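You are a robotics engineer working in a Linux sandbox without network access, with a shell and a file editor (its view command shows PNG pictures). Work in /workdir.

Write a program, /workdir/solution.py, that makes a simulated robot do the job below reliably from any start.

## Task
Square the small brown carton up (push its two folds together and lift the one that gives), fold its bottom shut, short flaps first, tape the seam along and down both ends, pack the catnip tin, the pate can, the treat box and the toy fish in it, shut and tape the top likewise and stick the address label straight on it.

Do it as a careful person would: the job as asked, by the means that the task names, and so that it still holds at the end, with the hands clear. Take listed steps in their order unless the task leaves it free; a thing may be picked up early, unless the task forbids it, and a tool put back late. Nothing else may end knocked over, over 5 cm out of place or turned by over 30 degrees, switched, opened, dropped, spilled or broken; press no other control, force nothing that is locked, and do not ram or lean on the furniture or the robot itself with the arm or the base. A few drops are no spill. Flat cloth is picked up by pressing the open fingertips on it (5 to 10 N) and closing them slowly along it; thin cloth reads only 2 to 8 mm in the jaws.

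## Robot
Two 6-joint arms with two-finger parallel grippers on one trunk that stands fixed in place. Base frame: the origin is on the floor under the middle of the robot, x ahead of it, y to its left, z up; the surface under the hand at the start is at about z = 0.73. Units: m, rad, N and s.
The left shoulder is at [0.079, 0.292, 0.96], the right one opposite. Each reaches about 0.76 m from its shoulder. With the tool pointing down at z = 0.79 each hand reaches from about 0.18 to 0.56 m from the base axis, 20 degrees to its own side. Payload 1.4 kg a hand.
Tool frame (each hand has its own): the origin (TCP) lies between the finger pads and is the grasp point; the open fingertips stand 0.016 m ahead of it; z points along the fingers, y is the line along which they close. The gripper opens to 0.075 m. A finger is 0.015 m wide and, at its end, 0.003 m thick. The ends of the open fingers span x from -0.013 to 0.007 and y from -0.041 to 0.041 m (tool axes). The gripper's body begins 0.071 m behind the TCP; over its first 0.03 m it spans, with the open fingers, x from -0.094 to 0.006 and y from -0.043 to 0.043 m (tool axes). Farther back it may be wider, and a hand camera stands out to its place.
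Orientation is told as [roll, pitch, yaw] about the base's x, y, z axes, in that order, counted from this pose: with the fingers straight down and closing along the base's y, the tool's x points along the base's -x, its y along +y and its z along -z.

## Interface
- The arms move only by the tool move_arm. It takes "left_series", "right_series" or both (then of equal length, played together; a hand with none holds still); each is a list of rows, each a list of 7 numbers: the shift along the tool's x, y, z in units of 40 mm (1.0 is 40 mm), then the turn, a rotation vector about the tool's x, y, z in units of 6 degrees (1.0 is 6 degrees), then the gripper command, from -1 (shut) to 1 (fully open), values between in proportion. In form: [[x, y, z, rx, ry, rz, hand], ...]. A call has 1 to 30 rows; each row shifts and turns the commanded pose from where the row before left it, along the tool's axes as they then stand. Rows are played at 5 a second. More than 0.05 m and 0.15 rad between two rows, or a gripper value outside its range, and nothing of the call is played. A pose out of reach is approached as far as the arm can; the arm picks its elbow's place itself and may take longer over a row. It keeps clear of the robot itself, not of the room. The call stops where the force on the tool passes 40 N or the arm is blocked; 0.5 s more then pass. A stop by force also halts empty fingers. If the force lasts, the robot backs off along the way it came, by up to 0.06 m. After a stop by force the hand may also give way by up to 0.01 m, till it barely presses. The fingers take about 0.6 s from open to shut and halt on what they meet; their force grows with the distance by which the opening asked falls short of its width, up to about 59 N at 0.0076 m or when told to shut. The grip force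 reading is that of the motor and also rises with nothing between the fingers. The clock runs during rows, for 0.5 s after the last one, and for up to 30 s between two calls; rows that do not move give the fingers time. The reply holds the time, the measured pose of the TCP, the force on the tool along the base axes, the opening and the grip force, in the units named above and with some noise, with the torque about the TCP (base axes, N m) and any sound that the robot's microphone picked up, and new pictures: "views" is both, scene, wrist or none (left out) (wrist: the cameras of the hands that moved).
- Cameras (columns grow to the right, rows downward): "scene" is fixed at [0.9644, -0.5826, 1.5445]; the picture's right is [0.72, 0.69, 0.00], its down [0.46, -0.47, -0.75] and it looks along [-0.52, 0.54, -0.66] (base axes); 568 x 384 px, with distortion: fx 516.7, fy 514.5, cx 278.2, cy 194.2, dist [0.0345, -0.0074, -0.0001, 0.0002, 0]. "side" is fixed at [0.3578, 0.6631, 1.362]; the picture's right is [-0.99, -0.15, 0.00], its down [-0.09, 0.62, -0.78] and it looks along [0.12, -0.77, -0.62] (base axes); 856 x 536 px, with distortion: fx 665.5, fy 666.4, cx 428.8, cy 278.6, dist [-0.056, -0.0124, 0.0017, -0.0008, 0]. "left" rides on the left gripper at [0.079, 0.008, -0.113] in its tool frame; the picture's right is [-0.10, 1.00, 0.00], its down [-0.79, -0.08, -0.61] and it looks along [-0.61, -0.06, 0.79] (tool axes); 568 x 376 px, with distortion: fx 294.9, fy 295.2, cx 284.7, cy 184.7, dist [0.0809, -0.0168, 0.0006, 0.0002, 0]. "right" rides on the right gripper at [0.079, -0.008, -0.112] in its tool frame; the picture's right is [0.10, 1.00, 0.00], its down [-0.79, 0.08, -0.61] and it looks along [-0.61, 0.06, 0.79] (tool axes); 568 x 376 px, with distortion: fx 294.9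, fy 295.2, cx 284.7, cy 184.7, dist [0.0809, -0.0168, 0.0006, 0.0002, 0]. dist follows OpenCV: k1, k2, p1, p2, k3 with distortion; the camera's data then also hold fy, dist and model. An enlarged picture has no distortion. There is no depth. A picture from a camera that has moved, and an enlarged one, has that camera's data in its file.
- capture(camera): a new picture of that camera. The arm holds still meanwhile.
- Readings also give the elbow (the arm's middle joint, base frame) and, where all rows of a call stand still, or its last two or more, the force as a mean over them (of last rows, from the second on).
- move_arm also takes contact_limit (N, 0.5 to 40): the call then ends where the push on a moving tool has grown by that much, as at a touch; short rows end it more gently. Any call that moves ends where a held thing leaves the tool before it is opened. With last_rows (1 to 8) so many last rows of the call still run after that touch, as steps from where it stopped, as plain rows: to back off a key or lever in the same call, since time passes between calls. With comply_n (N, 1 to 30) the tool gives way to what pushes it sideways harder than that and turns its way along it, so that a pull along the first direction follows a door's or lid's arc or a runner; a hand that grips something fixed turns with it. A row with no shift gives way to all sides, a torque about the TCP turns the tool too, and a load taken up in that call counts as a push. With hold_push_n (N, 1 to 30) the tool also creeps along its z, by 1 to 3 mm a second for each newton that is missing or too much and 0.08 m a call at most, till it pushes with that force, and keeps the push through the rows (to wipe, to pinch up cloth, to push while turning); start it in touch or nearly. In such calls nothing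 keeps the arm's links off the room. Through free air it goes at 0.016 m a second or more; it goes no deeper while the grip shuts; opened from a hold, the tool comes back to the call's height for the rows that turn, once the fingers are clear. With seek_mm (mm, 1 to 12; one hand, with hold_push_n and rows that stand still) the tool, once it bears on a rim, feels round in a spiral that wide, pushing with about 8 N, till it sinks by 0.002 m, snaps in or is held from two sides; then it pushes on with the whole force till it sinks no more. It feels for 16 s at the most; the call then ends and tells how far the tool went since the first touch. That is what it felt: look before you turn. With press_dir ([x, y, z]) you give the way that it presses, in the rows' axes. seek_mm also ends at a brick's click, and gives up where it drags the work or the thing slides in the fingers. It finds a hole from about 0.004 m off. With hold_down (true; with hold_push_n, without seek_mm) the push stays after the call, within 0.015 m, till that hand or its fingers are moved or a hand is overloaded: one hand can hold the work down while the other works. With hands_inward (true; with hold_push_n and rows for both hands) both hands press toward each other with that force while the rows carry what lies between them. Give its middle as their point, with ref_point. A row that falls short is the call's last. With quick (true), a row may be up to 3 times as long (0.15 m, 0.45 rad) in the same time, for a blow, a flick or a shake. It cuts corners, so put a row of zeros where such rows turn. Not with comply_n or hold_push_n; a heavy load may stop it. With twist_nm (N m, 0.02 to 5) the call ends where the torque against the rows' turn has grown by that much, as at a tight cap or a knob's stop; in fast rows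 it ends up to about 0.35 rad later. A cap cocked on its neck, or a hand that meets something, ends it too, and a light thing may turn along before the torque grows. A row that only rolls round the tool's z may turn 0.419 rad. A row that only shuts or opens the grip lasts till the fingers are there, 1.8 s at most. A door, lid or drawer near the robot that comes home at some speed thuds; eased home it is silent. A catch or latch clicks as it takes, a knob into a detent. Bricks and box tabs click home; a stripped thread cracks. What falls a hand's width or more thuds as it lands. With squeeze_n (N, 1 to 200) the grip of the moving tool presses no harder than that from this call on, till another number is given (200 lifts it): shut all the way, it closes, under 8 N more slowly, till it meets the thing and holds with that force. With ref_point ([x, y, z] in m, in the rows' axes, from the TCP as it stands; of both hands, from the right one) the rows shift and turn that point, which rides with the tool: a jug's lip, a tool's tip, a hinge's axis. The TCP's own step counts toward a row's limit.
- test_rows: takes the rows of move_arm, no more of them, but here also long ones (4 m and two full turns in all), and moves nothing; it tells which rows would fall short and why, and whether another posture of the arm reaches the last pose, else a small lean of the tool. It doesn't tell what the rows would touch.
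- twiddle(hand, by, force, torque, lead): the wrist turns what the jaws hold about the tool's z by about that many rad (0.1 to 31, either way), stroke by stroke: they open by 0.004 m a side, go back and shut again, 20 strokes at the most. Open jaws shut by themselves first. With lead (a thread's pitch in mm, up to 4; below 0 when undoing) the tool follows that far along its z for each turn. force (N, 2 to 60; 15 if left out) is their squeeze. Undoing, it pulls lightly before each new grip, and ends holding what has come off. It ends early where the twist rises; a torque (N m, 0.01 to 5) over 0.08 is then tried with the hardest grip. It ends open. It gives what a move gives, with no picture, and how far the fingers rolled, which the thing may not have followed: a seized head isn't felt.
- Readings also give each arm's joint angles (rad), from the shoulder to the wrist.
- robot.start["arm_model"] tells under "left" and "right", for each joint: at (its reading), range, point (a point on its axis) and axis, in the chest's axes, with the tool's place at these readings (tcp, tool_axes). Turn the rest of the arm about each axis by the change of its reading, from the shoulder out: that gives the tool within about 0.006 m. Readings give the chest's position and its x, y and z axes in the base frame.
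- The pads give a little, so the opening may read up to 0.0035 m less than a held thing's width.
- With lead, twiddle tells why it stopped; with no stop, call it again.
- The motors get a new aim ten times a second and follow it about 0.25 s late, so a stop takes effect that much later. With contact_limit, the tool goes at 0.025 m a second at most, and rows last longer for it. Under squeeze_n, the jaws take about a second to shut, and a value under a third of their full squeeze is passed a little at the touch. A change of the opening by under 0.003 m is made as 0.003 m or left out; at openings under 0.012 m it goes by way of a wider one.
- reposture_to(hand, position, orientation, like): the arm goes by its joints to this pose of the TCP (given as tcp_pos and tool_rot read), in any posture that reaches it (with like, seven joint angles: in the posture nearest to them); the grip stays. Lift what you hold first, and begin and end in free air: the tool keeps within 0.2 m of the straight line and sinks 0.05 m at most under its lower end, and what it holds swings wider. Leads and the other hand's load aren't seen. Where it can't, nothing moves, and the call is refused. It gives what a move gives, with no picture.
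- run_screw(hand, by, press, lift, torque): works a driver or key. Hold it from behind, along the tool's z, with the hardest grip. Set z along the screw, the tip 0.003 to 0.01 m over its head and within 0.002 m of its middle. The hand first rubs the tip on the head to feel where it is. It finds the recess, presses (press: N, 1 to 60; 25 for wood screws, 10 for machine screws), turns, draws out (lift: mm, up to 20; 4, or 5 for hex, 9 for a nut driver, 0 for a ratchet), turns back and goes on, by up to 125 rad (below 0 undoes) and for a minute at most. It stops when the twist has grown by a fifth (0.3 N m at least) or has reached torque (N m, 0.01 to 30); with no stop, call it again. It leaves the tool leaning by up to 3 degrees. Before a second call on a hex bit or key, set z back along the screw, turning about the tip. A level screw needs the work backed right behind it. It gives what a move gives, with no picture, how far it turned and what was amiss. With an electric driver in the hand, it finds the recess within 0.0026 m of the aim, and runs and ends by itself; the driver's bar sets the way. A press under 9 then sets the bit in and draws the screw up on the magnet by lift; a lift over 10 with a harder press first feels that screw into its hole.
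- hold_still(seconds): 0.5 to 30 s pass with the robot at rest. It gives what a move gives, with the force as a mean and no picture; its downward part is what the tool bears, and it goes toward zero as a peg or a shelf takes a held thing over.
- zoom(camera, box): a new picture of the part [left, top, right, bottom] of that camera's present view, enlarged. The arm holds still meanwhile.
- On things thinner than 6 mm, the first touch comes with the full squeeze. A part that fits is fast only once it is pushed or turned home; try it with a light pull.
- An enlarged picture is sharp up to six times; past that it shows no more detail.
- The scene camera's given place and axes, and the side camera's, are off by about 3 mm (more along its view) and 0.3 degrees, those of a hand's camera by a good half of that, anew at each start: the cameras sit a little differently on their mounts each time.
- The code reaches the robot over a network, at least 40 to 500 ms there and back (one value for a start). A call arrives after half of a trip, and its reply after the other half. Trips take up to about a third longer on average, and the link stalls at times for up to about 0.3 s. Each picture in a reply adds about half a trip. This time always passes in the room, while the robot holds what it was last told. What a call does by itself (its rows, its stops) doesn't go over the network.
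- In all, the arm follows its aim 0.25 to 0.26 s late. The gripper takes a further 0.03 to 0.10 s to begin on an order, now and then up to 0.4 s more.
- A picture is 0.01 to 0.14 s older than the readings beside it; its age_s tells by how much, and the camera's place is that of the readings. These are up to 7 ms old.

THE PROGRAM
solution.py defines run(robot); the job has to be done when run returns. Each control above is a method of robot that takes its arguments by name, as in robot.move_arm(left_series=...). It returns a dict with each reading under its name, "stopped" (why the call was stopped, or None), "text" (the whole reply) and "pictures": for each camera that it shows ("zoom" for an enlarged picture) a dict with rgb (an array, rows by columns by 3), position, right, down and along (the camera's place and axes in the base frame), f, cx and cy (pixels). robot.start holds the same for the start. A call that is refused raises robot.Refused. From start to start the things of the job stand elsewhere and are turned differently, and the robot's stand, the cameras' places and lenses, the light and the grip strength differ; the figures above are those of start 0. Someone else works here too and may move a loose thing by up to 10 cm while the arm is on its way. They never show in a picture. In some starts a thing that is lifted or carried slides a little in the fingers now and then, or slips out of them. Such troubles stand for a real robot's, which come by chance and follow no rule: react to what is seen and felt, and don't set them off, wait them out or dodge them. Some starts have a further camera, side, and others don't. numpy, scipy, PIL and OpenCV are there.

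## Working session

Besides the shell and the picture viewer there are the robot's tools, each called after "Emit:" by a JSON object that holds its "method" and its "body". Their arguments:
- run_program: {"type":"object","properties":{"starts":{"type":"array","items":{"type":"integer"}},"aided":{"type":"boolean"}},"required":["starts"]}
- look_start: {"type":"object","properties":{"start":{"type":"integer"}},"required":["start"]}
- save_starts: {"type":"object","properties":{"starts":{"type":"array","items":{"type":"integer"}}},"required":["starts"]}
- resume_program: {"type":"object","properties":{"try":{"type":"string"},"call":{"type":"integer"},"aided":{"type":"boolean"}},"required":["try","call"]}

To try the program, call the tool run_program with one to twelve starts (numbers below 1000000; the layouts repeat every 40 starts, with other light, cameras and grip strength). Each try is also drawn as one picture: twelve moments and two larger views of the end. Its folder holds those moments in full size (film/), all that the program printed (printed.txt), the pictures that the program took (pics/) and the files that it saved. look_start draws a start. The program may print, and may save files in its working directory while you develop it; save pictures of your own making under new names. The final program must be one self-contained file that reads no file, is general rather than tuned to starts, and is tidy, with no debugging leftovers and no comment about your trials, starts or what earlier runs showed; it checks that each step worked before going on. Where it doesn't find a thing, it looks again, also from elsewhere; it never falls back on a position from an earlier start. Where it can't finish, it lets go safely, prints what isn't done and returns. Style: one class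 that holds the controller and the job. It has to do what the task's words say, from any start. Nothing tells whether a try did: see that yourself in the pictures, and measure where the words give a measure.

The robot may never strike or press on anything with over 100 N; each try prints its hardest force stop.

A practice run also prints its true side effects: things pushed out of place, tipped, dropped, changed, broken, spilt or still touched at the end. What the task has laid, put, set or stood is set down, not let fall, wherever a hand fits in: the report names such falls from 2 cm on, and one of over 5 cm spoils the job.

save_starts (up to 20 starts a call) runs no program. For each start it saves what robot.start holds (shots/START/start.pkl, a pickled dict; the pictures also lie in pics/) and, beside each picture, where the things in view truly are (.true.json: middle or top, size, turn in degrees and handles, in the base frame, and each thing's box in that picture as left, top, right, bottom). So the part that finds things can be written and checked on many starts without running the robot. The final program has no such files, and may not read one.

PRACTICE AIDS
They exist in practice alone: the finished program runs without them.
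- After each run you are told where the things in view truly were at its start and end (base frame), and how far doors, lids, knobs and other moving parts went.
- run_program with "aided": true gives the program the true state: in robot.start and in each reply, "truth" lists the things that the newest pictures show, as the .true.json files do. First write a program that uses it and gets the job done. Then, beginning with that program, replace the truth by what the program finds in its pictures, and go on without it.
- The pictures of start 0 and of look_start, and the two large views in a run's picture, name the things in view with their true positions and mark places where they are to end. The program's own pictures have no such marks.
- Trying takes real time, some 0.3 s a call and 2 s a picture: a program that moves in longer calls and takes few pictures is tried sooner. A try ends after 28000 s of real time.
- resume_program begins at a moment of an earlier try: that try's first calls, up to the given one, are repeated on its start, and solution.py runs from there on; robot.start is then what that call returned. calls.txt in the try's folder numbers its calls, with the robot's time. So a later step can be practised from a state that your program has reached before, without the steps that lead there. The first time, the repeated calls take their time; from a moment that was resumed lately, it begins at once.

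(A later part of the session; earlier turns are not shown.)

```bash
cd /workdir && cat src/50_control.py src/55_planning.py
```

```text
class Packer:
    """The controller of both arms and the job that they do."""

    def __init__(self, robot):
        self.robot = robot
        self.reply = robot.start
        self.command = {h: read_pose(self.reply, h) for h in HANDS}
        self.goal = {h: joints_for(h, self.command[h]) for h in HANDS}
        self.opening = {h: FULL_OPENING for h in HANDS}
        self.drift = {h: np.zeros(6) for h in HANDS}  # the way each joint last moved, -1 to 1
        self.trim = {h: np.zeros(6) for h in HANDS}
        self.push = {}  # by hand: a force to exert, and its place in the tool's frame
        self.carried = {}  # by hand: a thing's name, and the tool's pose in that thing's frame
        self.errors = {h: np.zeros(16) for h in HANDS}
        self.mount = {h: inverse(self.command[h]) @ stated_pose(self.reply["pictures"][h]) for h in HANDS}
        self.tint, self.lens = dict.fromkeys(HANDS), {}
        self.things, self.mislaid = {}, []
        self.solids = {"table": [(pose((0.7, 0, MAT - 0.02)), vec(0.55, 1, 0.02))],
                       "stand": [(pose((0, 0, 0.83)), vec(0.15, 0.45, 0.035)), (pose((-0.04, 0, 1.2)), vec(0.03, 0.03, 0.35))]}
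        self.front, self.side = 0.15, 0.6  # the mat's near and left edges
        self.shear, self.flaps = FLAT, np.zeros((2, 4))
        self.carton_seen, self.taped, self.gun_rest, self.label_hold = False, False, None, None

    # ------------------------------------------------------------ where the hands are

    def effort(self, hand, q):
        """Joint torques for what the hand carries and pushes."""
        forces = [self.push[hand]] if hand in self.push else []
        if hand in self.carried:
            name, grasp = self.carried[hand]
            forces.append((WEIGHT[name] * Z, apply(inverse(grasp), GUN_BALANCE * (name == GUN))))
        return sum((force @ jacobian(hand, q, point)[:3] for force, point in forces), np.zeros(6))

    def joints(self, hand):
        q = joints_for(hand, read_pose(self.reply, hand))
        return q - BACKLASH * self.drift[hand] - FLEX * self.effort(hand, q)

    def here(self, hand):
        """Where the tool truly is."""
        return true_pose(hand, self.joints(hand), self.errors[hand])

    def aim(self, hand):
        """Where the tool was last sent."""
        return true_pose(hand, self.goal[hand], self.errors[hand])

    def solve(self, hand, T):
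        return true_joints(hand, T, self.errors[hand])

    # ------------------------------------------------------------ moving

    def order(self, hand, q):
        """The pose to command so that the joints come to rest at q."""
        q = np.clip(q, JOINT_LOW, JOINT_HIGH)
        step = q - self.goal[hand]
        drift = np.clip(self.drift[hand] + step / 0.004, -1, 1)
        self.trim[hand] = self.trim[hand] * np.exp(-abs(step) / 0.3 - abs(drift - self.drift[hand]))
        self.goal[hand], self.drift[hand] = q, drift
        weight, effort = own_weight(hand, q), self.effort(hand, q)
        friction = FRICTION + FRICTION_PER_NM * abs(weight) + BACKLASH
        lead = SAG * weight + effort * (1 / STIFFNESS + FLEX) + 0.9 * friction * drift + self.trim[hand]
        return chain(hand, np.clip(q + lead, JOINT_LOW, JOINT_HIGH))[0]

    def send(self, tracks, again=3, **options):
        """Play joint tracks of equal length, one entry a row.

        A call also ends when something slides between the jaws. Unless it was dropped, the rest is then played.
        """
        self.carton_seen = False
        rows, entry_of_row = {h: [] for h in tracks}, []
        for index, entries in enumerate(zip(*tracks.values())):
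            orders = {h: self.order(h, q) for h, q in zip(tracks, entries)}
            parts = 1 + int(max(max(np.divide(apart(self.command[h], T), (0.048, 0.145))) for h, T in orders.items()))
            entry_of_row += [index] * parts
            for hand, T in orders.items():
                begin = self.command[hand]
                for part in range(1, parts + 1):
                    reached = blend(begin, T, part / parts)
                    step = inverse(self.command[hand]) @ reached
                    grip = -1 if hand in self.carried else np.clip(2 * self.opening[hand] / FULL_OPENING - 1, -1, 1)
                    rows[hand].append(np.r_[step[:3, 3] / 0.04, rotvec(step[:3, :3]) / np.radians(6), grip].tolist())
                    self.command[hand] = reached
        for first in range(0, len(entry_of_row), 30):
            self.reply = self.robot.move_arm(**{h + "_series": r[first:first + 30] for h, r in rows.items()}, **options)
            stop = self.reply["stopped"] or "out of reach" * ("out of reach" in self.reply["text"])
            if not stop:
                continue
            self.take_up(tracks, anchored="now the measured one" in stop)
            row = re.search(r"row (\d+)", stop)
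            if "left the tool" not in stop or not again:
                raise Trouble(f"a move did not finish: {stop}")
            for hand in list(self.carried):
                self.reply = self.robot.hold_still(seconds=1)
                self.check_hold(hand)
            index = entry_of_row[min(first + int(row[1]), len(entry_of_row)) - 1] if row else -1
            return self.send({h: track[index:] for h, track in tracks.items()}, again - 1, **options)

    def take_up(self, hands, anchored):
        """Go on from where a stopped call has left the hands."""
        for hand in hands:
            self.drift[hand], self.trim[hand] = np.zeros(6), np.zeros(6)
            self.command[hand], self.goal[hand] = read_pose(self.reply, hand), self.joints(hand)
            if not anchored:
                with contextlib.suppress(self.robot.Refused):
                    self.robot.reposture_to(hand=hand, position=self.reply[hand + "_tcp_pos"],
                                            orientation=self.reply[hand + "_tool_rot"])

    def move(self, speed=0.12, **paths):
        """Take each named hand in straight lines through a pose or a list of poses, in step."""
        paths = {h: [self.aim(h)] + (p if isinstance(p, list) else [p]) for h, p in paths.items()}
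        tracks = {h: [] for h in paths}
        for leg in range(len(next(iter(paths.values()))) - 1):
            length = max(max(np.multiply(apart(p[leg], p[leg + 1]), (1, 0.25))) for p in paths.values())
            count = max(1, int(np.ceil(length / (0.2 * speed) - 0.01)))
            for hand, p in paths.items():
                tracks[hand] += [self.solve(hand, blend(p[leg], p[leg + 1], (i + 1) / count)) for i in range(count)]
        self.send(tracks)

    def turn_joints(self, **ends):
        count = 2 + int(max(np.max(abs(q - self.goal[h])) for h, q in ends.items()) / 0.1)
        self.send({h: np.linspace(self.goal[h], q, count + 1)[1:] for h, q in ends.items()})

    def stay(self, *hands, rows=1, **options):
        """Give the hands time, and their present push and opening."""
        self.send({h: [self.goal[h]] * rows for h in hands}, **options)

    def settle(self, *hands, point=TIP * Z, within=0.0015, tries=4):
        """Work off what friction has left between a point of each tool and its aim.

        Joints go on in their last direction where that will do, as turning one back is less exact.
        """
        scale = vec(1, 1, 1, 0.07, 0.07, 0.07)
        for _ in range(tries):
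            late = []
            for hand in hands:
                here, aim, q = self.here(hand), self.aim(hand), self.joints(hand)
                error = scale * np.r_[apply(aim, point) - apply(here, point), rotvec(aim[:3, :3] @ here[:3, :3].T)]
                if np.linalg.norm(error) < within:
                    continue
                way = np.where(self.drift[hand] < 0, -1.0, 1.0)
                J = scale[:, None] * jacobian(hand, q, point) * way
                steps = nnls(np.vstack([np.c_[J, -J], np.diag([0.03] * 6 + [0.12] * 6)]), np.r_[error, np.zeros(12)])[0]
                onward, back = np.minimum(steps[:6], 0.04), np.minimum(steps[6:], 0.04)
                turned = back > 0.0025
                self.trim[hand] = np.where(turned, q - self.goal[hand] - way * back, self.trim[hand] + way * onward)
                self.drift[hand] = np.where(turned, -way, np.where(onward > 0.001, way, self.drift[hand]))
                late.append(hand)
            if not late:
                return
            self.stay(*late)

    def grip(self, squeeze=200, **openings):
        """Set the jaws of each named hand and give them time."""
        self.opening.update(openings)
        self.stay(*openings, rows=2, squeeze_n=squeeze)

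    def jaws(self, hand):
        return self.reply[hand + "_opening"]

    def lag(self, hand):
        """From where the fingertips are to where they were sent."""
        return apply(self.aim(hand), TIP * Z) - apply(self.here(hand), TIP * Z)

    # ------------------------------------------------------------ choosing poses and ways

    def posture(self, hand, T):
        """Joint angles for a pose, good enough for planning."""
        errors = self.errors[hand]
        return joints_for(hand, shifted(T, -errors[6:9] - errors[12:15])) - errors[:6]

    def margin(self, hand, *poses):
        """How far the joints keep from their limits in all of these poses."""
        return min(joint_margin(self.posture(hand, T)) for T in poses)

    def held_balls(self, hand):
        if hand not in self.carried:
            return np.zeros((0, 4))
        name, grasp = self.carried[hand]
        if name in HELD_BALLS:
            return placed(inverse(grasp), HELD_BALLS[name])
        middle, half = PARTS[name][0]
        return placed(inverse(grasp), outline(2 * half[0], 2 * half[1], middle[2] - half[2]))

    def balls(self, hand, q=None):
        errors = self.errors[hand]
        opening = GRIPPED[self.carried[hand][0]] if hand in self.carried else self.opening[hand]
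        carried = np.vstack([hand_balls(hand, opening), self.held_balls(hand)])
        balls = arm_balls(hand, (self.goal[hand] if q is None else q) + errors[:6], carried)
        return balls + np.r_[errors[6:9] + errors[12:15], 0]

    def boxes(self, *but, also=()):
        """Everything that is in the way, the table first."""
        return stacked([box for name, boxes in self.solids.items() if name not in but for box in boxes] + list(also))

    def ease(self, hand, poses, boxes, arms=(), least=-np.inf):
        """1 where the joints and the arm have all the room they need in these poses, under 0 where they have none.

        The fingertips and what they hold may touch the table. The reckoning is cut short once it is under `least`.
        """
        postures = [self.posture(hand, T) for T in poses]
        ease = min(1, min(map(joint_margin, postures)) / EASY_MARGIN)
        for q in postures:
            if ease <= least:
                break
            balls = self.balls(hand, q)
            gaps = ball_gaps(balls, boxes)
            gaps[0, :12] += np.repeat((1, 0.018, 0.008), 4)
            gaps[0, HAND_BALLS:-LINK_BALLS] = 1
            ease = min(ease, min([gaps.min()] + [gap_between(balls, arm) for arm in arms]) / EASY_GAP)
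        return ease

    @staticmethod
    def best(rate, *choices, enough=0.97):
        """The best rating and the picks that give it, one from each list; the first that are good `enough` will do."""
        top, chosen = -np.inf, None
        for picks in itertools.product(*choices):
            rating = rate(top + 0.02, *picks)
            if rating > top + 0.02:
                top, chosen = rating, picks
            if top >= enough:
                break
        return top, chosen

    def pick(self, hand, plan, *choices, but=(), also=(), enough=0.97):
        """The choices for which `plan` gives the easiest poses."""
        boxes = self.boxes(*but, also=also)
        ease, picks = self.best(lambda least, *p: self.ease(hand, plan(*p), boxes, least=least), *choices, enough=enough)
        self.note("pick", hand, round(ease, 2), picks)  #dev
        require(ease >= 0, f"the {hand} arm has no room for its next move")
        return picks

    def way_room(self, hand, stops, boxes, arm, least):
        """By how much an arm has more room than it needs on its way through these postures."""
        legs = [np.linspace(a, b, 1 + int(abs(b - a) @ JOINT_REACH / 0.015), endpoint=False) for a, b in zip(stops, stops[1:])]
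        way = np.vstack(legs + [stops[-1]])

        def gap(q):
            balls = self.balls(hand, q)
            return min(ball_gaps(balls, boxes).min(), gap_between(balls, arm))

        count = np.arange(len(way))
        needs = np.minimum(np.minimum(gap(way[0]) + 0.002 * count, gap(way[-1]) + 0.002 * count[::-1]) - 0.004, 0.025)
        room = np.inf
        for i in np.argsort(count % 4, kind="stable"):
            room = min(room, gap(way[i]) - needs[i])
            if room <= least:
                break
        return room

    def travel(self, hand, target):
        """Take a hand to a pose or a posture, round whatever is in the way."""
        begin, end = self.goal[hand], self.solve(hand, target) if target.ndim == 2 else target
        boxes, arm = self.boxes(), self.balls(OTHER[hand])
        lifts = [lift * vec(0, -1, 0, 0, 0, 0) for lift in (0, 0.15, 0.3, 0.5, 0.8)]
        detours = np.random.default_rng(0).normal(vec(0, -0.3, 0, 0, 0, 0), 0.4, (200, 6))
        ways = [[begin + a, end + b] for a in lifts for b in lifts] + [[(begin + end) / 2 + d] for d in detours[:100]]
        ways += [[begin + a / 2, end + b / 2] for a, b in zip(detours, detours[::-1])]
        ways = [np.array([begin, *np.clip(way, JOINT_LOW, JOINT_HIGH), end]) for way in ways]
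        most, chosen = -np.inf, None
        for stops in sorted(ways, key=lambda stops: np.linalg.norm(np.diff(stops, axis=0) * JOINT_REACH, axis=1).sum()):
            room = self.way_room(hand, stops, boxes, arm, most)
            if room > most:
                most, chosen = room, stops
            if most >= 0:
                break
        if most < 0: self.note("travel", hand, "room", most)  #dev
        require(most > -0.02, f"the {hand} arm finds no free way")
        legs = [np.linspace(a, b, 2 + int(abs(b - a).max() / 0.1))[1:] for a, b in zip(chosen, chosen[1:])]
        self.send({hand: np.vstack(legs)})

    def park(self, *hands):
        for hand in hands:
            if not np.allclose(self.goal[hand], PARKED * MIRROR[hand]):
                self.opening[hand] = 0.0
                self.travel(hand, PARKED * MIRROR[hand])
```

```bash
cd /workdir && cat src/75_carton.py | head -270
```

```text
    # ------------------------------------------------------------ places for the carton

    def spots(self, near):
        spots = itertools.product(np.arange(max(0.28, self.front + 0.07), 0.55, 0.02), np.arange(-0.14, 0.29, 0.02))
        return sorted(spots, key=lambda spot: np.linalg.norm(np.subtract(spot, near)))

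    def room_gauge(self, begin, shear):
        """A function that rates the room round the carton at the end of a way from `begin`; -1 if the way is not free."""
        edges = np.pad(probes(carton_looks(np.eye(4), shear, self.flaps), 0.03)[0], ((0, 0), (0, 1)))
        others = self.boxes("table", CARTON, *filter(self.is_packed, SIZE))

        def gap(K):
            return ball_gaps(placed(K, edges), others).min()

        needed = min(gap(begin), 0.012) - 0.002
        return lambda *way: gap(way[-1]) / EASY_GAP if all(gap(K) > needed for K in way[::-1]) else -1

    def next_stop(self, target, room, detours=True):
        """The end of the first straight leg of a free way that takes the carton to `target`, if there is one."""
        def is_free(*stops):
            return all(room(blend(A, B, part)) > -1 for part in (1, 0.5, 0.25, 0.75, 0.125, 0.375, 0.625, 0.875)
                       for A, B in zip((K, *stops), stops))

        K = self.things[CARTON]
        spots = self.spots((K + target)[:2, 3] / 2) if detours else []
        turns = [[pose((*spot, K[2, 3]), T[:3, :3]) for T in (K, target)] for spot in spots]
        ways = [[], *([T] for turn in turns for T in turn), *turns]
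        return next(((way + [target])[0] for way in ways if is_free(*way, target)), None)

    def bring_carton(self, rate, near, yaws):
        """See to it that the carton is at a place that `rate` likes."""
        self.see_carton()
        flat = self.shear < 0.25
        K = self.things[CARTON] if flat else self.carton_frame(heading(yaws[0]))
        room = self.room_gauge(K, self.shear)

        def at(spot, yaw):
            return pose((*spot, K[2, 3]), rot((yaw - yaw_of(K)) * Z) @ K[:3, :3])

        def rating(K, least=-np.inf):
            return room(K) if room(K) <= least else min(room(K), rate(K, least))

        def rate_place(least, detours, spot, yaw):
            worth = rating(at(spot, yaw), max(least, 0) + 0.3 * detours) - 0.3 * detours
            return worth if worth > max(least, 0) and self.next_stop(at(spot, yaw), room, detours) is not None else -1

        top, (_, *place) = self.best(rate_place, (False, True), self.spots(near), yaws, enough=0.7)
        self.note("pick", "place", round(top, 2), _, vec(*place[0]), round(place[1], 2), "now", round(rating(K), 2))  #dev
        require(max(top, rating(K)) > 0, "there is no place for the carton where the arms can work on it")

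        def is_there():
            self.see_carton()
            K = self.things[CARTON]
            distance, angle = apart(K, at(*place))
            return angle < 0.3 and K[0, 3] > self.front + 0.05 and (rating(K) > min(top, 0.8) / 2 or distance + angle / 5 < 0.012)

        def carry():
            stop = self.next_stop(at(*place), self.room_gauge(self.things[CARTON], self.shear))
            require(stop is not None, "the carton's way is blocked")
            return self.drag_flat(stop) if flat else self.shift_carton(stop)

        self.achieve(is_there, carry, tries=9)

    # ------------------------------------------------------------ squaring the carton up

    def squaring_plan(self, K, least=-np.inf):
        """How easily the folds of the carton at K are pushed together, and how far each hand is skewed for it."""
        boxes, ease, skews = self.boxes(CARTON), 1, {}
        self.opening = dict(FOLD_OPENING)
        for hand in HANDS:
            def rate(least, skew):
                T = fold_pose(K, self.shear, hand, self.shear, skew)
                last = fold_pose(K, self.shear, hand, 1.83, skew)
                return self.ease(hand, [shifted(T, -0.015 * SIGN[hand] * K[:3, 0]), last, shifted(last, 0.02 * Z)], boxes, least=least)

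            if ease > least:
                rating, (skews[hand],) = self.best(rate, SIGN[hand] * vec(0, 0.35, 0.6, -0.3), enough=0.6)
                ease = min(ease, rating)
        return ease, skews

    def squaring_ease(self, K, least):
        ease = min((K[0, 3] - 0.18 * abs(K[0, 0]) - self.front - 0.04) / EASY_GAP, self.squaring_plan(K, least)[0])
        for slid in (0, 0.04):
            squared = level(*K[:2, 3], MAT, yaw_of(K)) @ pose(slid * X) @ stance_pose(ON_LONG_WALL, 1.4, self.flaps)
            ease = ease if ease <= least else min(ease, 1.5 * self.tipping_plan(squared, 1.4, least / 1.5)[0])
        return ease

    def drag_flat(self, target):
        """Press on the flat carton and slide it as far toward `target` as the room and one hold allow."""
        K, boxes = self.things[CARTON], self.boxes(CARTON)
        centre, turn = K[:3, 3], wrap(yaw_of(target) - yaw_of(K))
        self.opening = {h: 0.05 for h in HANDS}
        room = self.room_gauge(K, self.shear)

        def moved(by, angle, part=1):
            return pose(centre + part * by, rot(part * angle * Z)) @ pose(-centre)

        def hold(hand, spot, motion):
            outward = unit((spot - (0.06, 0.3 * SIGN[hand], 0)) * (1, 1, 0))
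            poses = [tool(np.r_[spot[:2], MAT + 0.01], tilt * outward - Z, np.cross(Z, outward)) for tilt in (0, 0.25, 0.5)]
            ease, (T,) = self.best(lambda least, T: self.ease(hand, [T, motion @ T], boxes, least=least), poses, enough=0.3)
            on_table = min(spot[0], apply(motion, spot)[0]) > self.front + 0.01
            return {hand: T} if ease > 0.15 and on_table else {}

        def holds(by, angle):
            if room(*(moved(by, angle, part) @ K for part in np.arange(1, 9) / 8)) == -1:
                return {}
            for skew in (0, -0.4, 0.4):
                arm = heading(SQUARE + skew - angle / 2)
                arm *= 0.13 if abs(arm @ K[:3, 2]) < 0.7 else 0.105
                both = {**hold(LEFT, centre + arm, moved(by, angle)), **hold(RIGHT, centre - arm, moved(by, angle))}
                if len(both) == 2 and min(gap_between(*(self.balls(h, self.posture(h, moved(by, angle, part) @ T)) for h, T in both.items()))
                                          for part in (0, 1)) > 0.005:
                    return both
            return {} if angle else hold(LEFT, centre, moved(by, 0)) or hold(RIGHT, centre, moved(by, 0))

        whole = (target - K)[:3, 3]
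        steps = [(part * whole, part * turn) for part in vec(1, 0.6, 0.3) * 0.8 / max(0.8, abs(turn))]
        for by, angle in steps + [(np.r_[spot - centre[:2], 0], 0) for spot in self.spots((0.36, 0))]:
            poses = holds(by, angle)
            if poses:
                break
        self.note("pick", "drag", list(poses), centre, by, np.degrees([turn, angle]))  #dev
        require(poses, "the flat carton cannot be slid into place")
        for hand, T in poses.items():
            self.travel(hand, shifted(T, 0.03 * Z))
        self.move(0.04, **poses)
        motion = moved(by, angle)
        self.push = {h: (2 * unit((motion @ T - T)[:3, 3] - 1e-6 * Z) - 5 * Z, TIP * Z) for h, T in poses.items()}
        self.move(0.06, **{h: [moved(by, angle, part) @ T for part in (0, 0.25, 0.5, 0.75, 1)] for h, T in poses.items()})
        self.remember(CARTON, motion @ K)

    def push_folds(self):
        """Push the two folds together, lift the one that gives, and take it well past square as card springs back."""
        if self.shear < 0.25:
            self.bring_carton(self.squaring_ease, *SQUARING_PLACE)
        K, first = self.things[CARTON], self.shear
        skews, inward = self.squaring_plan(K)[1], {h: SIGN[h] * K[:3, 0] for h in HANDS}

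        def at(shear, back=0.0, up=0.0):
            return {h: shifted(fold_pose(K, first, h, shear, skews[h]), up * Z - back * inward[h]) for h in HANDS}

        def press(force, shear, down=0.0):
            slope = np.arctan2(WIDTH * np.sin(shear), LENGTH + WIDTH * np.cos(shear))
            self.push = {LEFT: (force * np.cos(slope) * inward[LEFT] - (1.5 + force / 8) * Z, TIP * Z),
                         RIGHT: (force * (np.cos(slope) * inward[RIGHT] - np.sin(slope) * Z) - down * Z, TIP * Z)}

        def check(limit):
            require(max(np.linalg.norm(self.lag(h)) for h in HANDS) < limit, "a fold has slipped off the fingertips")

        for hand, T in at(first, 0.015, 0.04).items():
            self.travel(hand, T)
        self.move(**at(first, 0.014, 0.008))
        self.settle(*HANDS)
        press(0, first, 2)
        self.move(0.03, **at(first, 0.012, -0.001 - 0.006 * (first > 0.1)))
        self.move(0.02, **at(first, 0, -0.001 - 0.006 * (first > 0.1)))
        for force in np.unique(np.minimum((4, 7, 12, 18), np.interp(first, *FOLD_FORCE))):
            press(force, first, 1.5 * (force < 7))
            self.stay(*HANDS, rows=2)
            if force == 7:
                self.move(0.03, right=at(first, 0, 0.015)[RIGHT])
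            check(0.025 + 0.02 * (first > 0.1))
        self.shear = 1.4
        self.remember(CARTON, pose(np.r_[K[:2, 3], MAT + WIDTH / 2 + BOARD], K[:3, :3]))
        for shear, force in zip(*FOLD_FORCE):
            if shear > first + 0.05:
                press(force, shear)
                self.move(0.05, **at(shear))
                check(0.04)

        def lean(shear, force):
            self.push = {RIGHT: (force * unit(0.35 * inward[RIGHT] - Z), TIP * Z)}
            self.move(0.05, right=at(shear)[RIGHT])

        lean(1.83, 5)
        self.move(left=at(1.83, 0.04, 0.03)[LEFT])
        self.turn_joints(left=self.goal[LEFT] + vec(0.35, -0.4, 0, 0, 0, 0))
        lean(2.1, 4)
        lean(2.32, 4)
        self.robot.hold_still(seconds=SETTING)
        for shear, force in ((2.06, 2), (1.8, 1), (1.54, 0), (1.22, 0)):
            lean(shear, force)
        self.move(right=at(1.22, 0.03, 0.03)[RIGHT])

    def square_up(self):
        self.achieve(lambda: self.see_carton() and self.shear > 1.25, self.push_folds, tries=6)

    # ------------------------------------------------------------ turning and moving the carton

    def tipping_plan(self, K, shear, least=-np.inf):
        """How easily the lying carton at K is lifted by its uppermost flap; the hand, its way, and where the carton lands."""
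        panels, ahead, axis = carton_panels(K, shear, self.flaps), -K[:3, 2], np.cross(K[:3, 2], Z)
        wall, half = max(panels[:4], key=lambda panel: panel[0][2, 3])
        hinge = wall @ pose(half[2] * Z)
        foot = np.r_[(K[:3, 3] + np.max((box_corners(panels) - K[:3, 3]) @ ahead) * ahead)[:2], MAT]
        angles, room, boxes = np.linspace(0.12, SQUARE, 9), self.room_gauge(K, shear), self.boxes(CARTON)

        def motions(spot, sliding):
            slide = vec(*spot, MAT) - (K[2, 3] - MAT) * ahead - foot
            return [pose(foot + part * slide + 0.012 * np.sin(np.pi * part) * Z, rot(angle * axis)) @ pose(-foot)
                    for angle, part in zip(angles, np.clip((angles - 0.12) / sliding, 0, 1))]

        def plan(motion, first, last, skew, flip):
            grasp = tool(vec(-0.04 * skew, 0, 0.038), skew * X - Z, flip * Y)
            way = [M @ hinge @ pose(R=rot((angle - np.clip(angle + 0.3, first, last)) * X)) @ grasp for M, angle in zip(motion, angles)]
            entry = shifted(way[0], apply(hinge, vec(-0.04 * skew, 0, 0.024)) - apply(way[0], TIP * Z))
            return [entry @ pose(-0.07 * Z), entry] + way + [way[-1] @ pose(-0.05 * Z)]

        spots = [spot for spot in self.spots((0.41, np.clip(K[1, 3], -0.03, 0.12))) if spot[0] > self.front + 0.085]
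        every = (motions(spot, sliding) for sliding in (1.1, 0.5) for spot in spots)
        free = list(itertools.islice((motion for motion in every if room(*(M @ K for M in motion)) > 1.2), 0, 25, 8))
        if not free:
            return -1, None, None, None
        self.opening = {h: 0.07 for h in HANDS}
        ease, (*picks, hand) = self.best(lambda floor, *p: self.ease(p[-1], plan(*p[:-1]), boxes, least=max(least, floor)), free,
                                         (0.6, 0.75), (1.35, 1.2), (0.45, -0.45, 0, 0.8, -0.8), (1, -1), HANDS, enough=0.5)
        return ease, hand, plan(*picks), picks[0][-1] @ K

    def tip_up(self):
        """Pinch the uppermost flap of the lying carton and lift it until the carton stands on its other end."""
        K = self.things[CARTON]
        ease, hand, way, standing = self.tipping_plan(K, self.shear)
        self.note("pick", "tip up", round(ease, 2), hand, ease > 0 and standing[:2, 3])  #dev
        require(ease > 0, "no arm can tip the carton up")
        self.travel(hand, shifted(way[0], -0.02 * Z))
        self.move(0.08, **{hand: way[1]})
        self.opening[hand] = 0.01
        self.move(0.05, **{hand: way[2]})
        self.pinch(hand)
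        self.snap("pinch", K[:3, 3] + .05 * Z, .6, ("scene",))  #dev
        self.remember(CARTON, standing)
        self.move(0.08, **{hand: way[3:-3]})
        self.snap("mid", K[:3, 3] + .05 * Z, .6, ("scene",))  #dev
        self.move(0.04, **{hand: way[-3:-1]})
        self.snap("up", K[:3, 3] + .05 * Z, .6, ("scene",)); self.err("up", hand)  #dev
        self.grip(**{hand: 0.03})
        self.move(**{hand: way[-1]})

    def pinch(self, *hands):
        self.grip(FLAP_SQUEEZE, **{h: 0.0 for h in hands})
        require(min(map(self.jaws, hands)) > 0.0012, "the flap is not between the fingers")

    def roll_over(self):
        """Clamp the upturned carton near an upper corner, lift it till it hangs and lay it on its far short wall."""
        K = self.carton_frame(X)
        ahead, across, height = K[:3, 0], np.cross(Z, K[:3, 0]), 2 * LONG_HINGE + FLAP + BOARD / 2
        foot = np.r_[(K[:3, 3] + (LENGTH / 2 + BOARD) * ahead)[:2], MAT]
        radius = (height - 0.025) * Z - (LENGTH - 0.018) * ahead
        upright = np.arctan2(-radius @ ahead, radius[2])
        stages = [(0, 0, 0.045, 0.015), (0, 0, 0, 0.01), *((upright * part, 0.6 * part, 0, 0) for part in np.arange(6) / 5),
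                  (upright, 0.7, 0.008, 0), (upright, 1, 0.008, 0),
                  *((angle, 1, 0, 0) for angle in np.linspace(upright + 0.1, SQUARE, 5)),
                  (SQUARE, 1, 0, 0.012), (SQUARE, 1, 0.045, 0.015)]

        def motion(spot, angle, part, up):
            slide = vec(*spot, MAT) - height / 2 * ahead - foot
            return pose(foot + part * slide + up * Z, rot(angle * across)) @ pose(-foot)

        def plan(hand, spot, tilt, swing, lean):
            corner = foot + radius + SIGN[hand] * (WIDTH / 2 + BOARD) * across
            return [pad_on(hand, apply(motion(spot, angle, part, up), corner + SIGN[hand] * out * across), across, tilt,
                           lean - swing * min(1, angle / upright), FULL_OPENING) for angle, part, up, out in stages]

        def rate(least, spot):
            ease = room(*(motion(spot, *stage[:3]) @ K for stage in stages[1:-1])) / 2
            self.opening = {h: FULL_OPENING for h in HANDS}
            for hand in HANDS if ease > least else ():
                rating, styles[hand, spot] = self.best(
```

```bash
cd /workdir && sed -n 271,520p src/75_carton.py; cat src/90_job.py
```

```text
                    lambda floor, *p: self.ease(hand, plan(hand, spot, *p), boxes, least=max(least, floor)),
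                    (0.75, 0.85), (0.6, 0.3, 0), (0.5, 0.7, 0.2, 0.9), enough=0.5)
                ease = min(ease, rating)
            return ease if ease <= least else min(ease, self.tipping_plan(motion(spot, SQUARE, 1, 0) @ K, SQUARE, least)[0])

        room, boxes, styles = self.room_gauge(K, self.shear), self.boxes(CARTON), {}
        ease, (spot,) = self.best(rate, [s for s in self.spots((0.45, 0.03)) if s[0] > self.front + 0.09], enough=0.4)
        self.note("pick", "roll over", round(ease, 2), vec(*spot), [styles.get((h, spot)) for h in HANDS])  #dev
        require(ease > 0, "there is no room to turn the carton over")
        self.opening, ways = {h: FULL_OPENING for h in HANDS}, {h: plan(h, spot, *styles[h, spot]) for h in HANDS}
        for hand in HANDS:
            self.travel(hand, ways[hand][0])
        self.move(0.08, **{h: way[1] for h, way in ways.items()})
        self.settle(*HANDS, tries=2)
        self.push = {h: (-5 * SIGN[h] * across, vec(0, SIGN[h] * FULL_OPENING / 2, TIP)) for h in HANDS}
        self.move(0.03, **{h: way[2] for h, way in ways.items()})
        self.err("clamp", *HANDS)  #dev
        self.move(0.06, **{h: way[3:8] for h, way in ways.items()})
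        self.snap("hang", K[:3, 3] + .05 * Z, .7, ("scene",)); self.err("hang", *HANDS)  #dev
        require((self.lag(LEFT) - self.lag(RIGHT)) @ across < 0.02, "the carton has slipped from the hands")
        self.remember(CARTON, motion(spot, SQUARE, 1, 0) @ K)
        self.move(0.06, **{h: way[8:-2] for h, way in ways.items()})
        self.push.clear()
        self.move(0.06, **{h: way[-2:] for h, way in ways.items()})

    def stand_up(self):
        """Bring the end that is to be worked on to the top."""
        self.achieve(lambda: self.see_carton() and self.things[CARTON][2, 2] > 0.5,
                     lambda: self.roll_over() if self.things[CARTON][2, 2] < -0.5 else self.tip_up(), tries=6)

    def turn_over(self):
        self.shear, self.flaps = np.pi - self.shear, self.flaps[::-1, [2, 1, 0, 3]]
        self.remember(CARTON, self.things[CARTON] @ pose(R=rot(np.pi * X)))
        self.stand_up()

    def carton_frame(self, toward):
        """The carton's pose, with its length counted in the direction nearer to `toward`."""
        if self.things[CARTON][:3, 0] @ toward < 0:
            self.flaps = np.roll(self.flaps, 2, axis=1)
            self.remember(CARTON, self.things[CARTON] @ level(0, 0, 0, np.pi))
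        return self.things[CARTON]

    def shift_carton(self, target):
        """Lift the open carton by a long flap and take it as far toward `target` as one grip allows."""
        K = self.things[CARTON]
        packed = list(filter(self.is_packed, SIZE))

        def plan(part, skew, hand, index, flip):
            grasp = inverse(K) @ self.solids[CARTON][index][0] @ tool(0.005 * Z, skew * X - Z, flip * Y)
            way = [blend(K, target, step) @ grasp for step in np.linspace(0, part, 5)]
            return [way[0] @ pose(-0.05 * Z), way[0], *(shifted(T, 0.006 * Z) for T in way), way[-1], way[-1] @ pose(-0.05 * Z)]

        self.opening = {h: 0.036 for h in HANDS}
        boxes = self.boxes(CARTON)
        ease, picks = self.best(lambda least, *p: self.ease(p[2], plan(*p), boxes, least=least),
                                (1, 0.6, 0.3), (0, 0.3, -0.3, 0.6, -0.6, 1, -1), HANDS, (4, 6), (1, -1), enough=0.3)
        self.note("pick", "shift", round(ease, 2), picks)  #dev
        require(ease > 0, "no arm can move the carton")
        hand, way, motion = picks[2], plan(*picks), blend(K, target, picks[0]) @ inverse(K)
        self.travel(hand, way[0])
        self.move(**{hand: way[1]})
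        self.pinch(hand)
        for name in [CARTON] + packed:
            self.remember(name, motion @ self.things[name])
        self.move(0.06, **{hand: way[2:-1]})
        self.grip(**{hand: 0.036})
        self.move(**{hand: way[-1]})

    # ------------------------------------------------------------ folding the flaps

    def hinges(self, K, pair):
        """The way from the right hand's flap of a pair to the left hand's, and the middle of each one's hinge."""
        across = K[:3, 1 - pair] * np.sign(K[1, 1 - pair])
        half, height = ((WIDTH, LONG_HINGE), (LENGTH, SHORT_HINGE))[pair]
        return across, {h: K[:3, 3] + SIGN[h] * (half + BOARD) / 2 * across + height * Z for h in HANDS}

    def flap_of(self, K, hand, pair):
        across, walls = SIGN[hand] * self.hinges(K, pair)[0], carton_panels(K, self.shear, self.flaps)
        return max((pair, pair + 2), key=lambda index: walls[index][0][:3, 3] @ across)

    def straddling_plan(self, K, hand, pair, angles, least=-np.inf):
        """How easily a hand has its flap of a pair between the jaws at these angles, and its poses: above, then at each."""
        index, boxes = 4 + self.flap_of(K, hand, pair), self.boxes(CARTON, *SIZE)
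        flaps = [carton_panels(K, self.shear, np.full((2, 4), angle))[index][0] for angle in angles]

        def plan(flip, skew):
            way = [flap @ tool(0.005 * Z, flip * SIGN[hand] * skew * X - Z, flip * SIGN[hand] * Y) for flap in flaps]
            return [way[0] @ pose(-0.055 * Z)] + way

        self.opening[hand] = 0.06
        ease, picks = self.best(lambda floor, *p: self.ease(hand, plan(*p), boxes, least=max(least, floor)),
                                (1,), (0.15, 0.35, -0.1, 0.6, -0.35, 0.85, -0.6), enough=0.6)
        return ease, plan(*picks)

    def straddle_flap(self, hand, pair, angles):
        ease, (above, *way) = self.straddling_plan(self.things[CARTON], hand, pair, angles)
        self.note("pick", "straddle", hand, round(ease, 2))  #dev
        require(ease > 0, f"the {hand} arm cannot reach its flap")
        self.travel(hand, above)
        self.move(**{hand: way[0]})
        return way

    def spread_pair(self, pair):
        """Bend two opposite flaps outward and hold them till their creases have set."""
        ways = {h: self.straddle_flap(h, pair, SPREADING) for h in HANDS}
        self.pinch(*HANDS)
        self.flaps[0, pair::2] = -0.55
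        self.move(0.06, **{h: way[1:] for h, way in ways.items()})
        self.robot.hold_still(seconds=SETTING)
        self.snap("spread", self.things[CARTON][:3, 3] + .05 * Z, .6, ("scene",)); self.err("spread", *HANDS)  #dev
        self.move(0.08, **{h: way[2:0:-1] for h, way in ways.items()})
        self.grip(left=0.036, right=0.036)
        self.move(**{h: way[1] @ pose(-0.055 * Z) for h, way in ways.items()})
        self.remember(CARTON, self.things[CARTON])

    def fold_pair(self, pair):
        """Fold two opposite flaps in, each with the outer finger of open jaws, and hold them till their creases have set.

        The carton is held by the second flap while the first is folded, and then by the first. If it is still
        askew, both short flaps go in at once, which squares it.
        """
        across, hinge = self.hinges(self.things[CARTON], pair)
        angle = {h: self.flaps[0, self.flap_of(self.things[CARTON], h, pair)] for h in HANDS}
        end, narrow, tilts = ((SQUARE, 0.02, (0.75, 0.85, 0.95)), (1.7, 0.05, (0.35, 0.45)))[pair]

        def normal(hand, a):
            return SIGN[hand] * across * np.cos(a) + Z * np.sin(a)

        def at(hand, a, tilt, lean, gap=0.002):
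            point = hinge[hand] + 0.046 * normal(hand, a + SQUARE) + gap * normal(hand, a)
            return pad_on(hand, point, across, np.interp(a, (-0.6, 0, 0.5, 1.3), (0.7, 0.35, 0.35, tilt)), lean, self.opening[hand])

        def above(hand, a, *style):
            return shifted(at(hand, a, *style, 0.015), 0.04 * normal(hand, min(a, 0) + SQUARE))

        def pad(hand):
            return vec(-0.002, SIGN[hand] * self.opening[hand] / 2, TIP)

        def fold(*hands, holder=None):
            self.move(0.08, **{h: at(h, angle[h], *style[h], 0.006) for h in hands})
            for step in range(18):
                aim = {h: min(angle[h] + 0.35, min(map(angle.get, hands)) + 0.56, end) for h in hands}
                for hand in hands:
                    self.opening[hand] = np.interp(angle[hand], (0.9, 1.25), (0.06, narrow))
                    self.push[hand] = -min(3.5 + step, 7 if angle[hand] > 0.7 else 12) * normal(hand, angle[hand] + 0.15), pad(hand)
                poses = {h: at(h, aim[h], *style[h]) if h in hands else self.aim(h) for h in HANDS}
                if holder:
                    lag, force = self.lag(holder), self.push[OTHER[holder]][0]
                    self.push[holder] = -force @ across * across - 6 * Z * (holder == first), TIP * Z
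                self.move(0.05, **poses)
                for hand in HANDS:
                    hinge[hand] += (lag - self.lag(holder)) @ across * across if holder else 0
                for hand in hands:
                    arm = apply(self.here(hand), pad(hand)) - hinge[hand]
                    angle[hand] = np.arctan2(-arm @ normal(hand, 0), arm[2]) + 0.035
                log.append("/".join("%.0f" % np.degrees(angle[h]) for h in hands))  #dev
                if min(aim.values()) == end and min(map(angle.get, hands)) > end - 0.23:
                    self.note("fold", *log); log.clear()  #dev
                    return
            self.note("fold", *log)  #dev
            raise Trouble("a flap does not give")

        log = []  #dev
        self.opening = {h: narrow for h in HANDS}
        style = {h: self.pick(h, lambda *p: [above(h, angle[h], *p), at(h, end, *p, 0.012)], tilts, (0.15, 0.25, 0.35, 0, 0.55, 0.7),
                              but=(CARTON,), also=self.solids[CARTON][4:8:2] * (pair == SHORT), enough=0.6) for h in HANDS}
        second, first = sorted(HANDS, key=angle.get)
        self.opening = {h: 0.06 for h in HANDS}
        self.travel(first, above(first, angle[first], *style[first]))
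        if angle[second] > 0.3 or pair == SHORT and abs(self.shear - SQUARE) > 0.09:
            self.travel(second, above(second, angle[second], *style[second]))
            fold(*HANDS)
        else:
            self.straddle_flap(second, pair, [angle[second]])
            self.pinch(second)
            fold(first, holder=second)
            self.snap("fold1", self.things[CARTON][:3, 3] + .05 * Z, .6, ("scene",))  #dev
            del self.push[second]
            self.grip(**{second: 0.06})
            fold(second, holder=first)
        self.robot.hold_still(seconds=SETTING)
        self.snap("fold2", self.things[CARTON][:3, 3] + .05 * Z, .6, ("scene",))  #dev
        self.push.clear()
        self.move(0.06, **{h: at(h, 1.15, *style[h]) for h in HANDS})
        self.opening = {h: 0.045 for h in HANDS}
        self.move(0.06, **{h: [at(h, 0.7, *style[h]), above(h, 0.4, *style[h])] for h in HANDS})
        self.shear, self.flaps[0, pair::2] = SQUARE, SPRING_BACK * (end - 0.1)
        self.remember(CARTON, self.things[CARTON])

    def crease_pose(self, K, hand, opening, up, lean=0.3, tilt=0.1):
        across, hinge = self.hinges(K, SHORT)
        return pad_on(hand, hinge[hand] + 0.0028 * SIGN[hand] * across + up * Z, across, tilt, lean, opening)

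    def crease(self):
        """Squeeze each short flap against its wall, so that it stays down while the long flaps are folded over it."""
        K, depth = self.things[CARTON], 0.022
        self.opening = {h: 0.05 for h in HANDS}
        style = {h: self.pick(h, lambda *p: [self.crease_pose(K, h, 0.04, up, *p) for up in (0.05, -depth)],
                              (0.3, 0.4, 0.2), (0.1, 0.2, 0.3), but=(CARTON,), enough=0.5) for h in HANDS}

        def at(opening, up):
            return {h: self.crease_pose(K, h, opening, up, *style[h]) for h in HANDS}

        for hand, T in at(0.04, 0.05).items():
            self.travel(hand, T)
        self.settle(*HANDS, tries=2)
        self.push = {h: (-4 * Z, TIP * Z) for h in HANDS}
        self.move(0.05, **at(0.042, -depth))
        self.flaps[0, SHORT::2] = 1.64
        for opening in (0.036, 0.025, 0.0133):
            self.opening = {h: opening for h in HANDS}
            self.send({h: [self.solve(h, T)] * 2 for h, T in at(opening, -depth).items()}, squeeze_n=30)
        self.robot.hold_still(seconds=SETTING)
        self.snap("crease", K[:3, 3], .5, ("scene",)); self.err("crease", *HANDS)  #dev
        self.push.clear()
        self.opening = {h: 0.045 for h in HANDS}
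        self.move(0.06, **at(0.035, -depth / 2))
        self.move(0.08, **at(0.035, 0.03))
        self.remember(CARTON, K)

    def creasing_ease(self, K, least):
        boxes = self.boxes(CARTON, *SIZE)
        return min(self.ease(h, [self.crease_pose(K, h, 0.04, up) for up in (0.05, -0.022)], boxes, least=least) for h in HANDS)

    def fold_short_flaps(self):
        def fold():
            self.bring_carton(self.creasing_ease, *CREASING_PLACE)
            return self.fold_pair(SHORT) if self.flaps[0, SHORT::2].min() < 0.75 else self.crease()

        self.achieve(lambda: self.see_carton() and self.flaps[0, SHORT::2].min() > 1.5, fold, tries=6)

    def fold_long_flaps(self):
        def fold():
            self.bring_carton(self.taping_ease, *TAPING_PLACE)
            self.fold_pair(LONG)

        self.achieve(lambda: self.see_carton() and self.flaps[0, LONG::2].min() > 0.7, fold)

    # ------------------------------------------------------------ the job

    def back_off(self, park=True):
        """Take the hands off what they press or pinch, set down what they carry and park them."""
        working = [h for h in HANDS if h in self.push or CARTON in self.solids
                   and ball_gaps(self.balls(h), stacked(self.solids[CARTON])).min() < 0.004]
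        self.push.clear()
        if working:
            self.opening.update({h: max(self.opening[h], 0.012) for h in working})
            self.move(0.08, **{h: [self.here(h), shifted(self.here(h) @ pose(-0.02 * Z), 0.03 * Z)] for h in working})
        for hand in sorted(HANDS, key=lambda h: h in self.carried):
            if hand in self.carried and self.carried[hand][0] != LABEL:
                self.put_down(hand, self.things[self.carried[hand][0]])
            if park:
                self.park(hand)
        while self.mislaid:
            name = self.mislaid.pop()
            self.find(name, self.things[name][:3, 3])

    def achieve(self, done, act, tries=4, park=True):
        """Act until a check shows that a step is done."""
        complaint = "repeated tries had no effect"
        for _ in range(tries):
            if done():
                return
            for action in (act, lambda: self.back_off(park)):
                try:
                    action()
                except (Trouble, self.robot.Refused) as trouble:
                    complaint = str(trouble)
                    self.troubled(complaint)  #dev
        require(done(), complaint)
```

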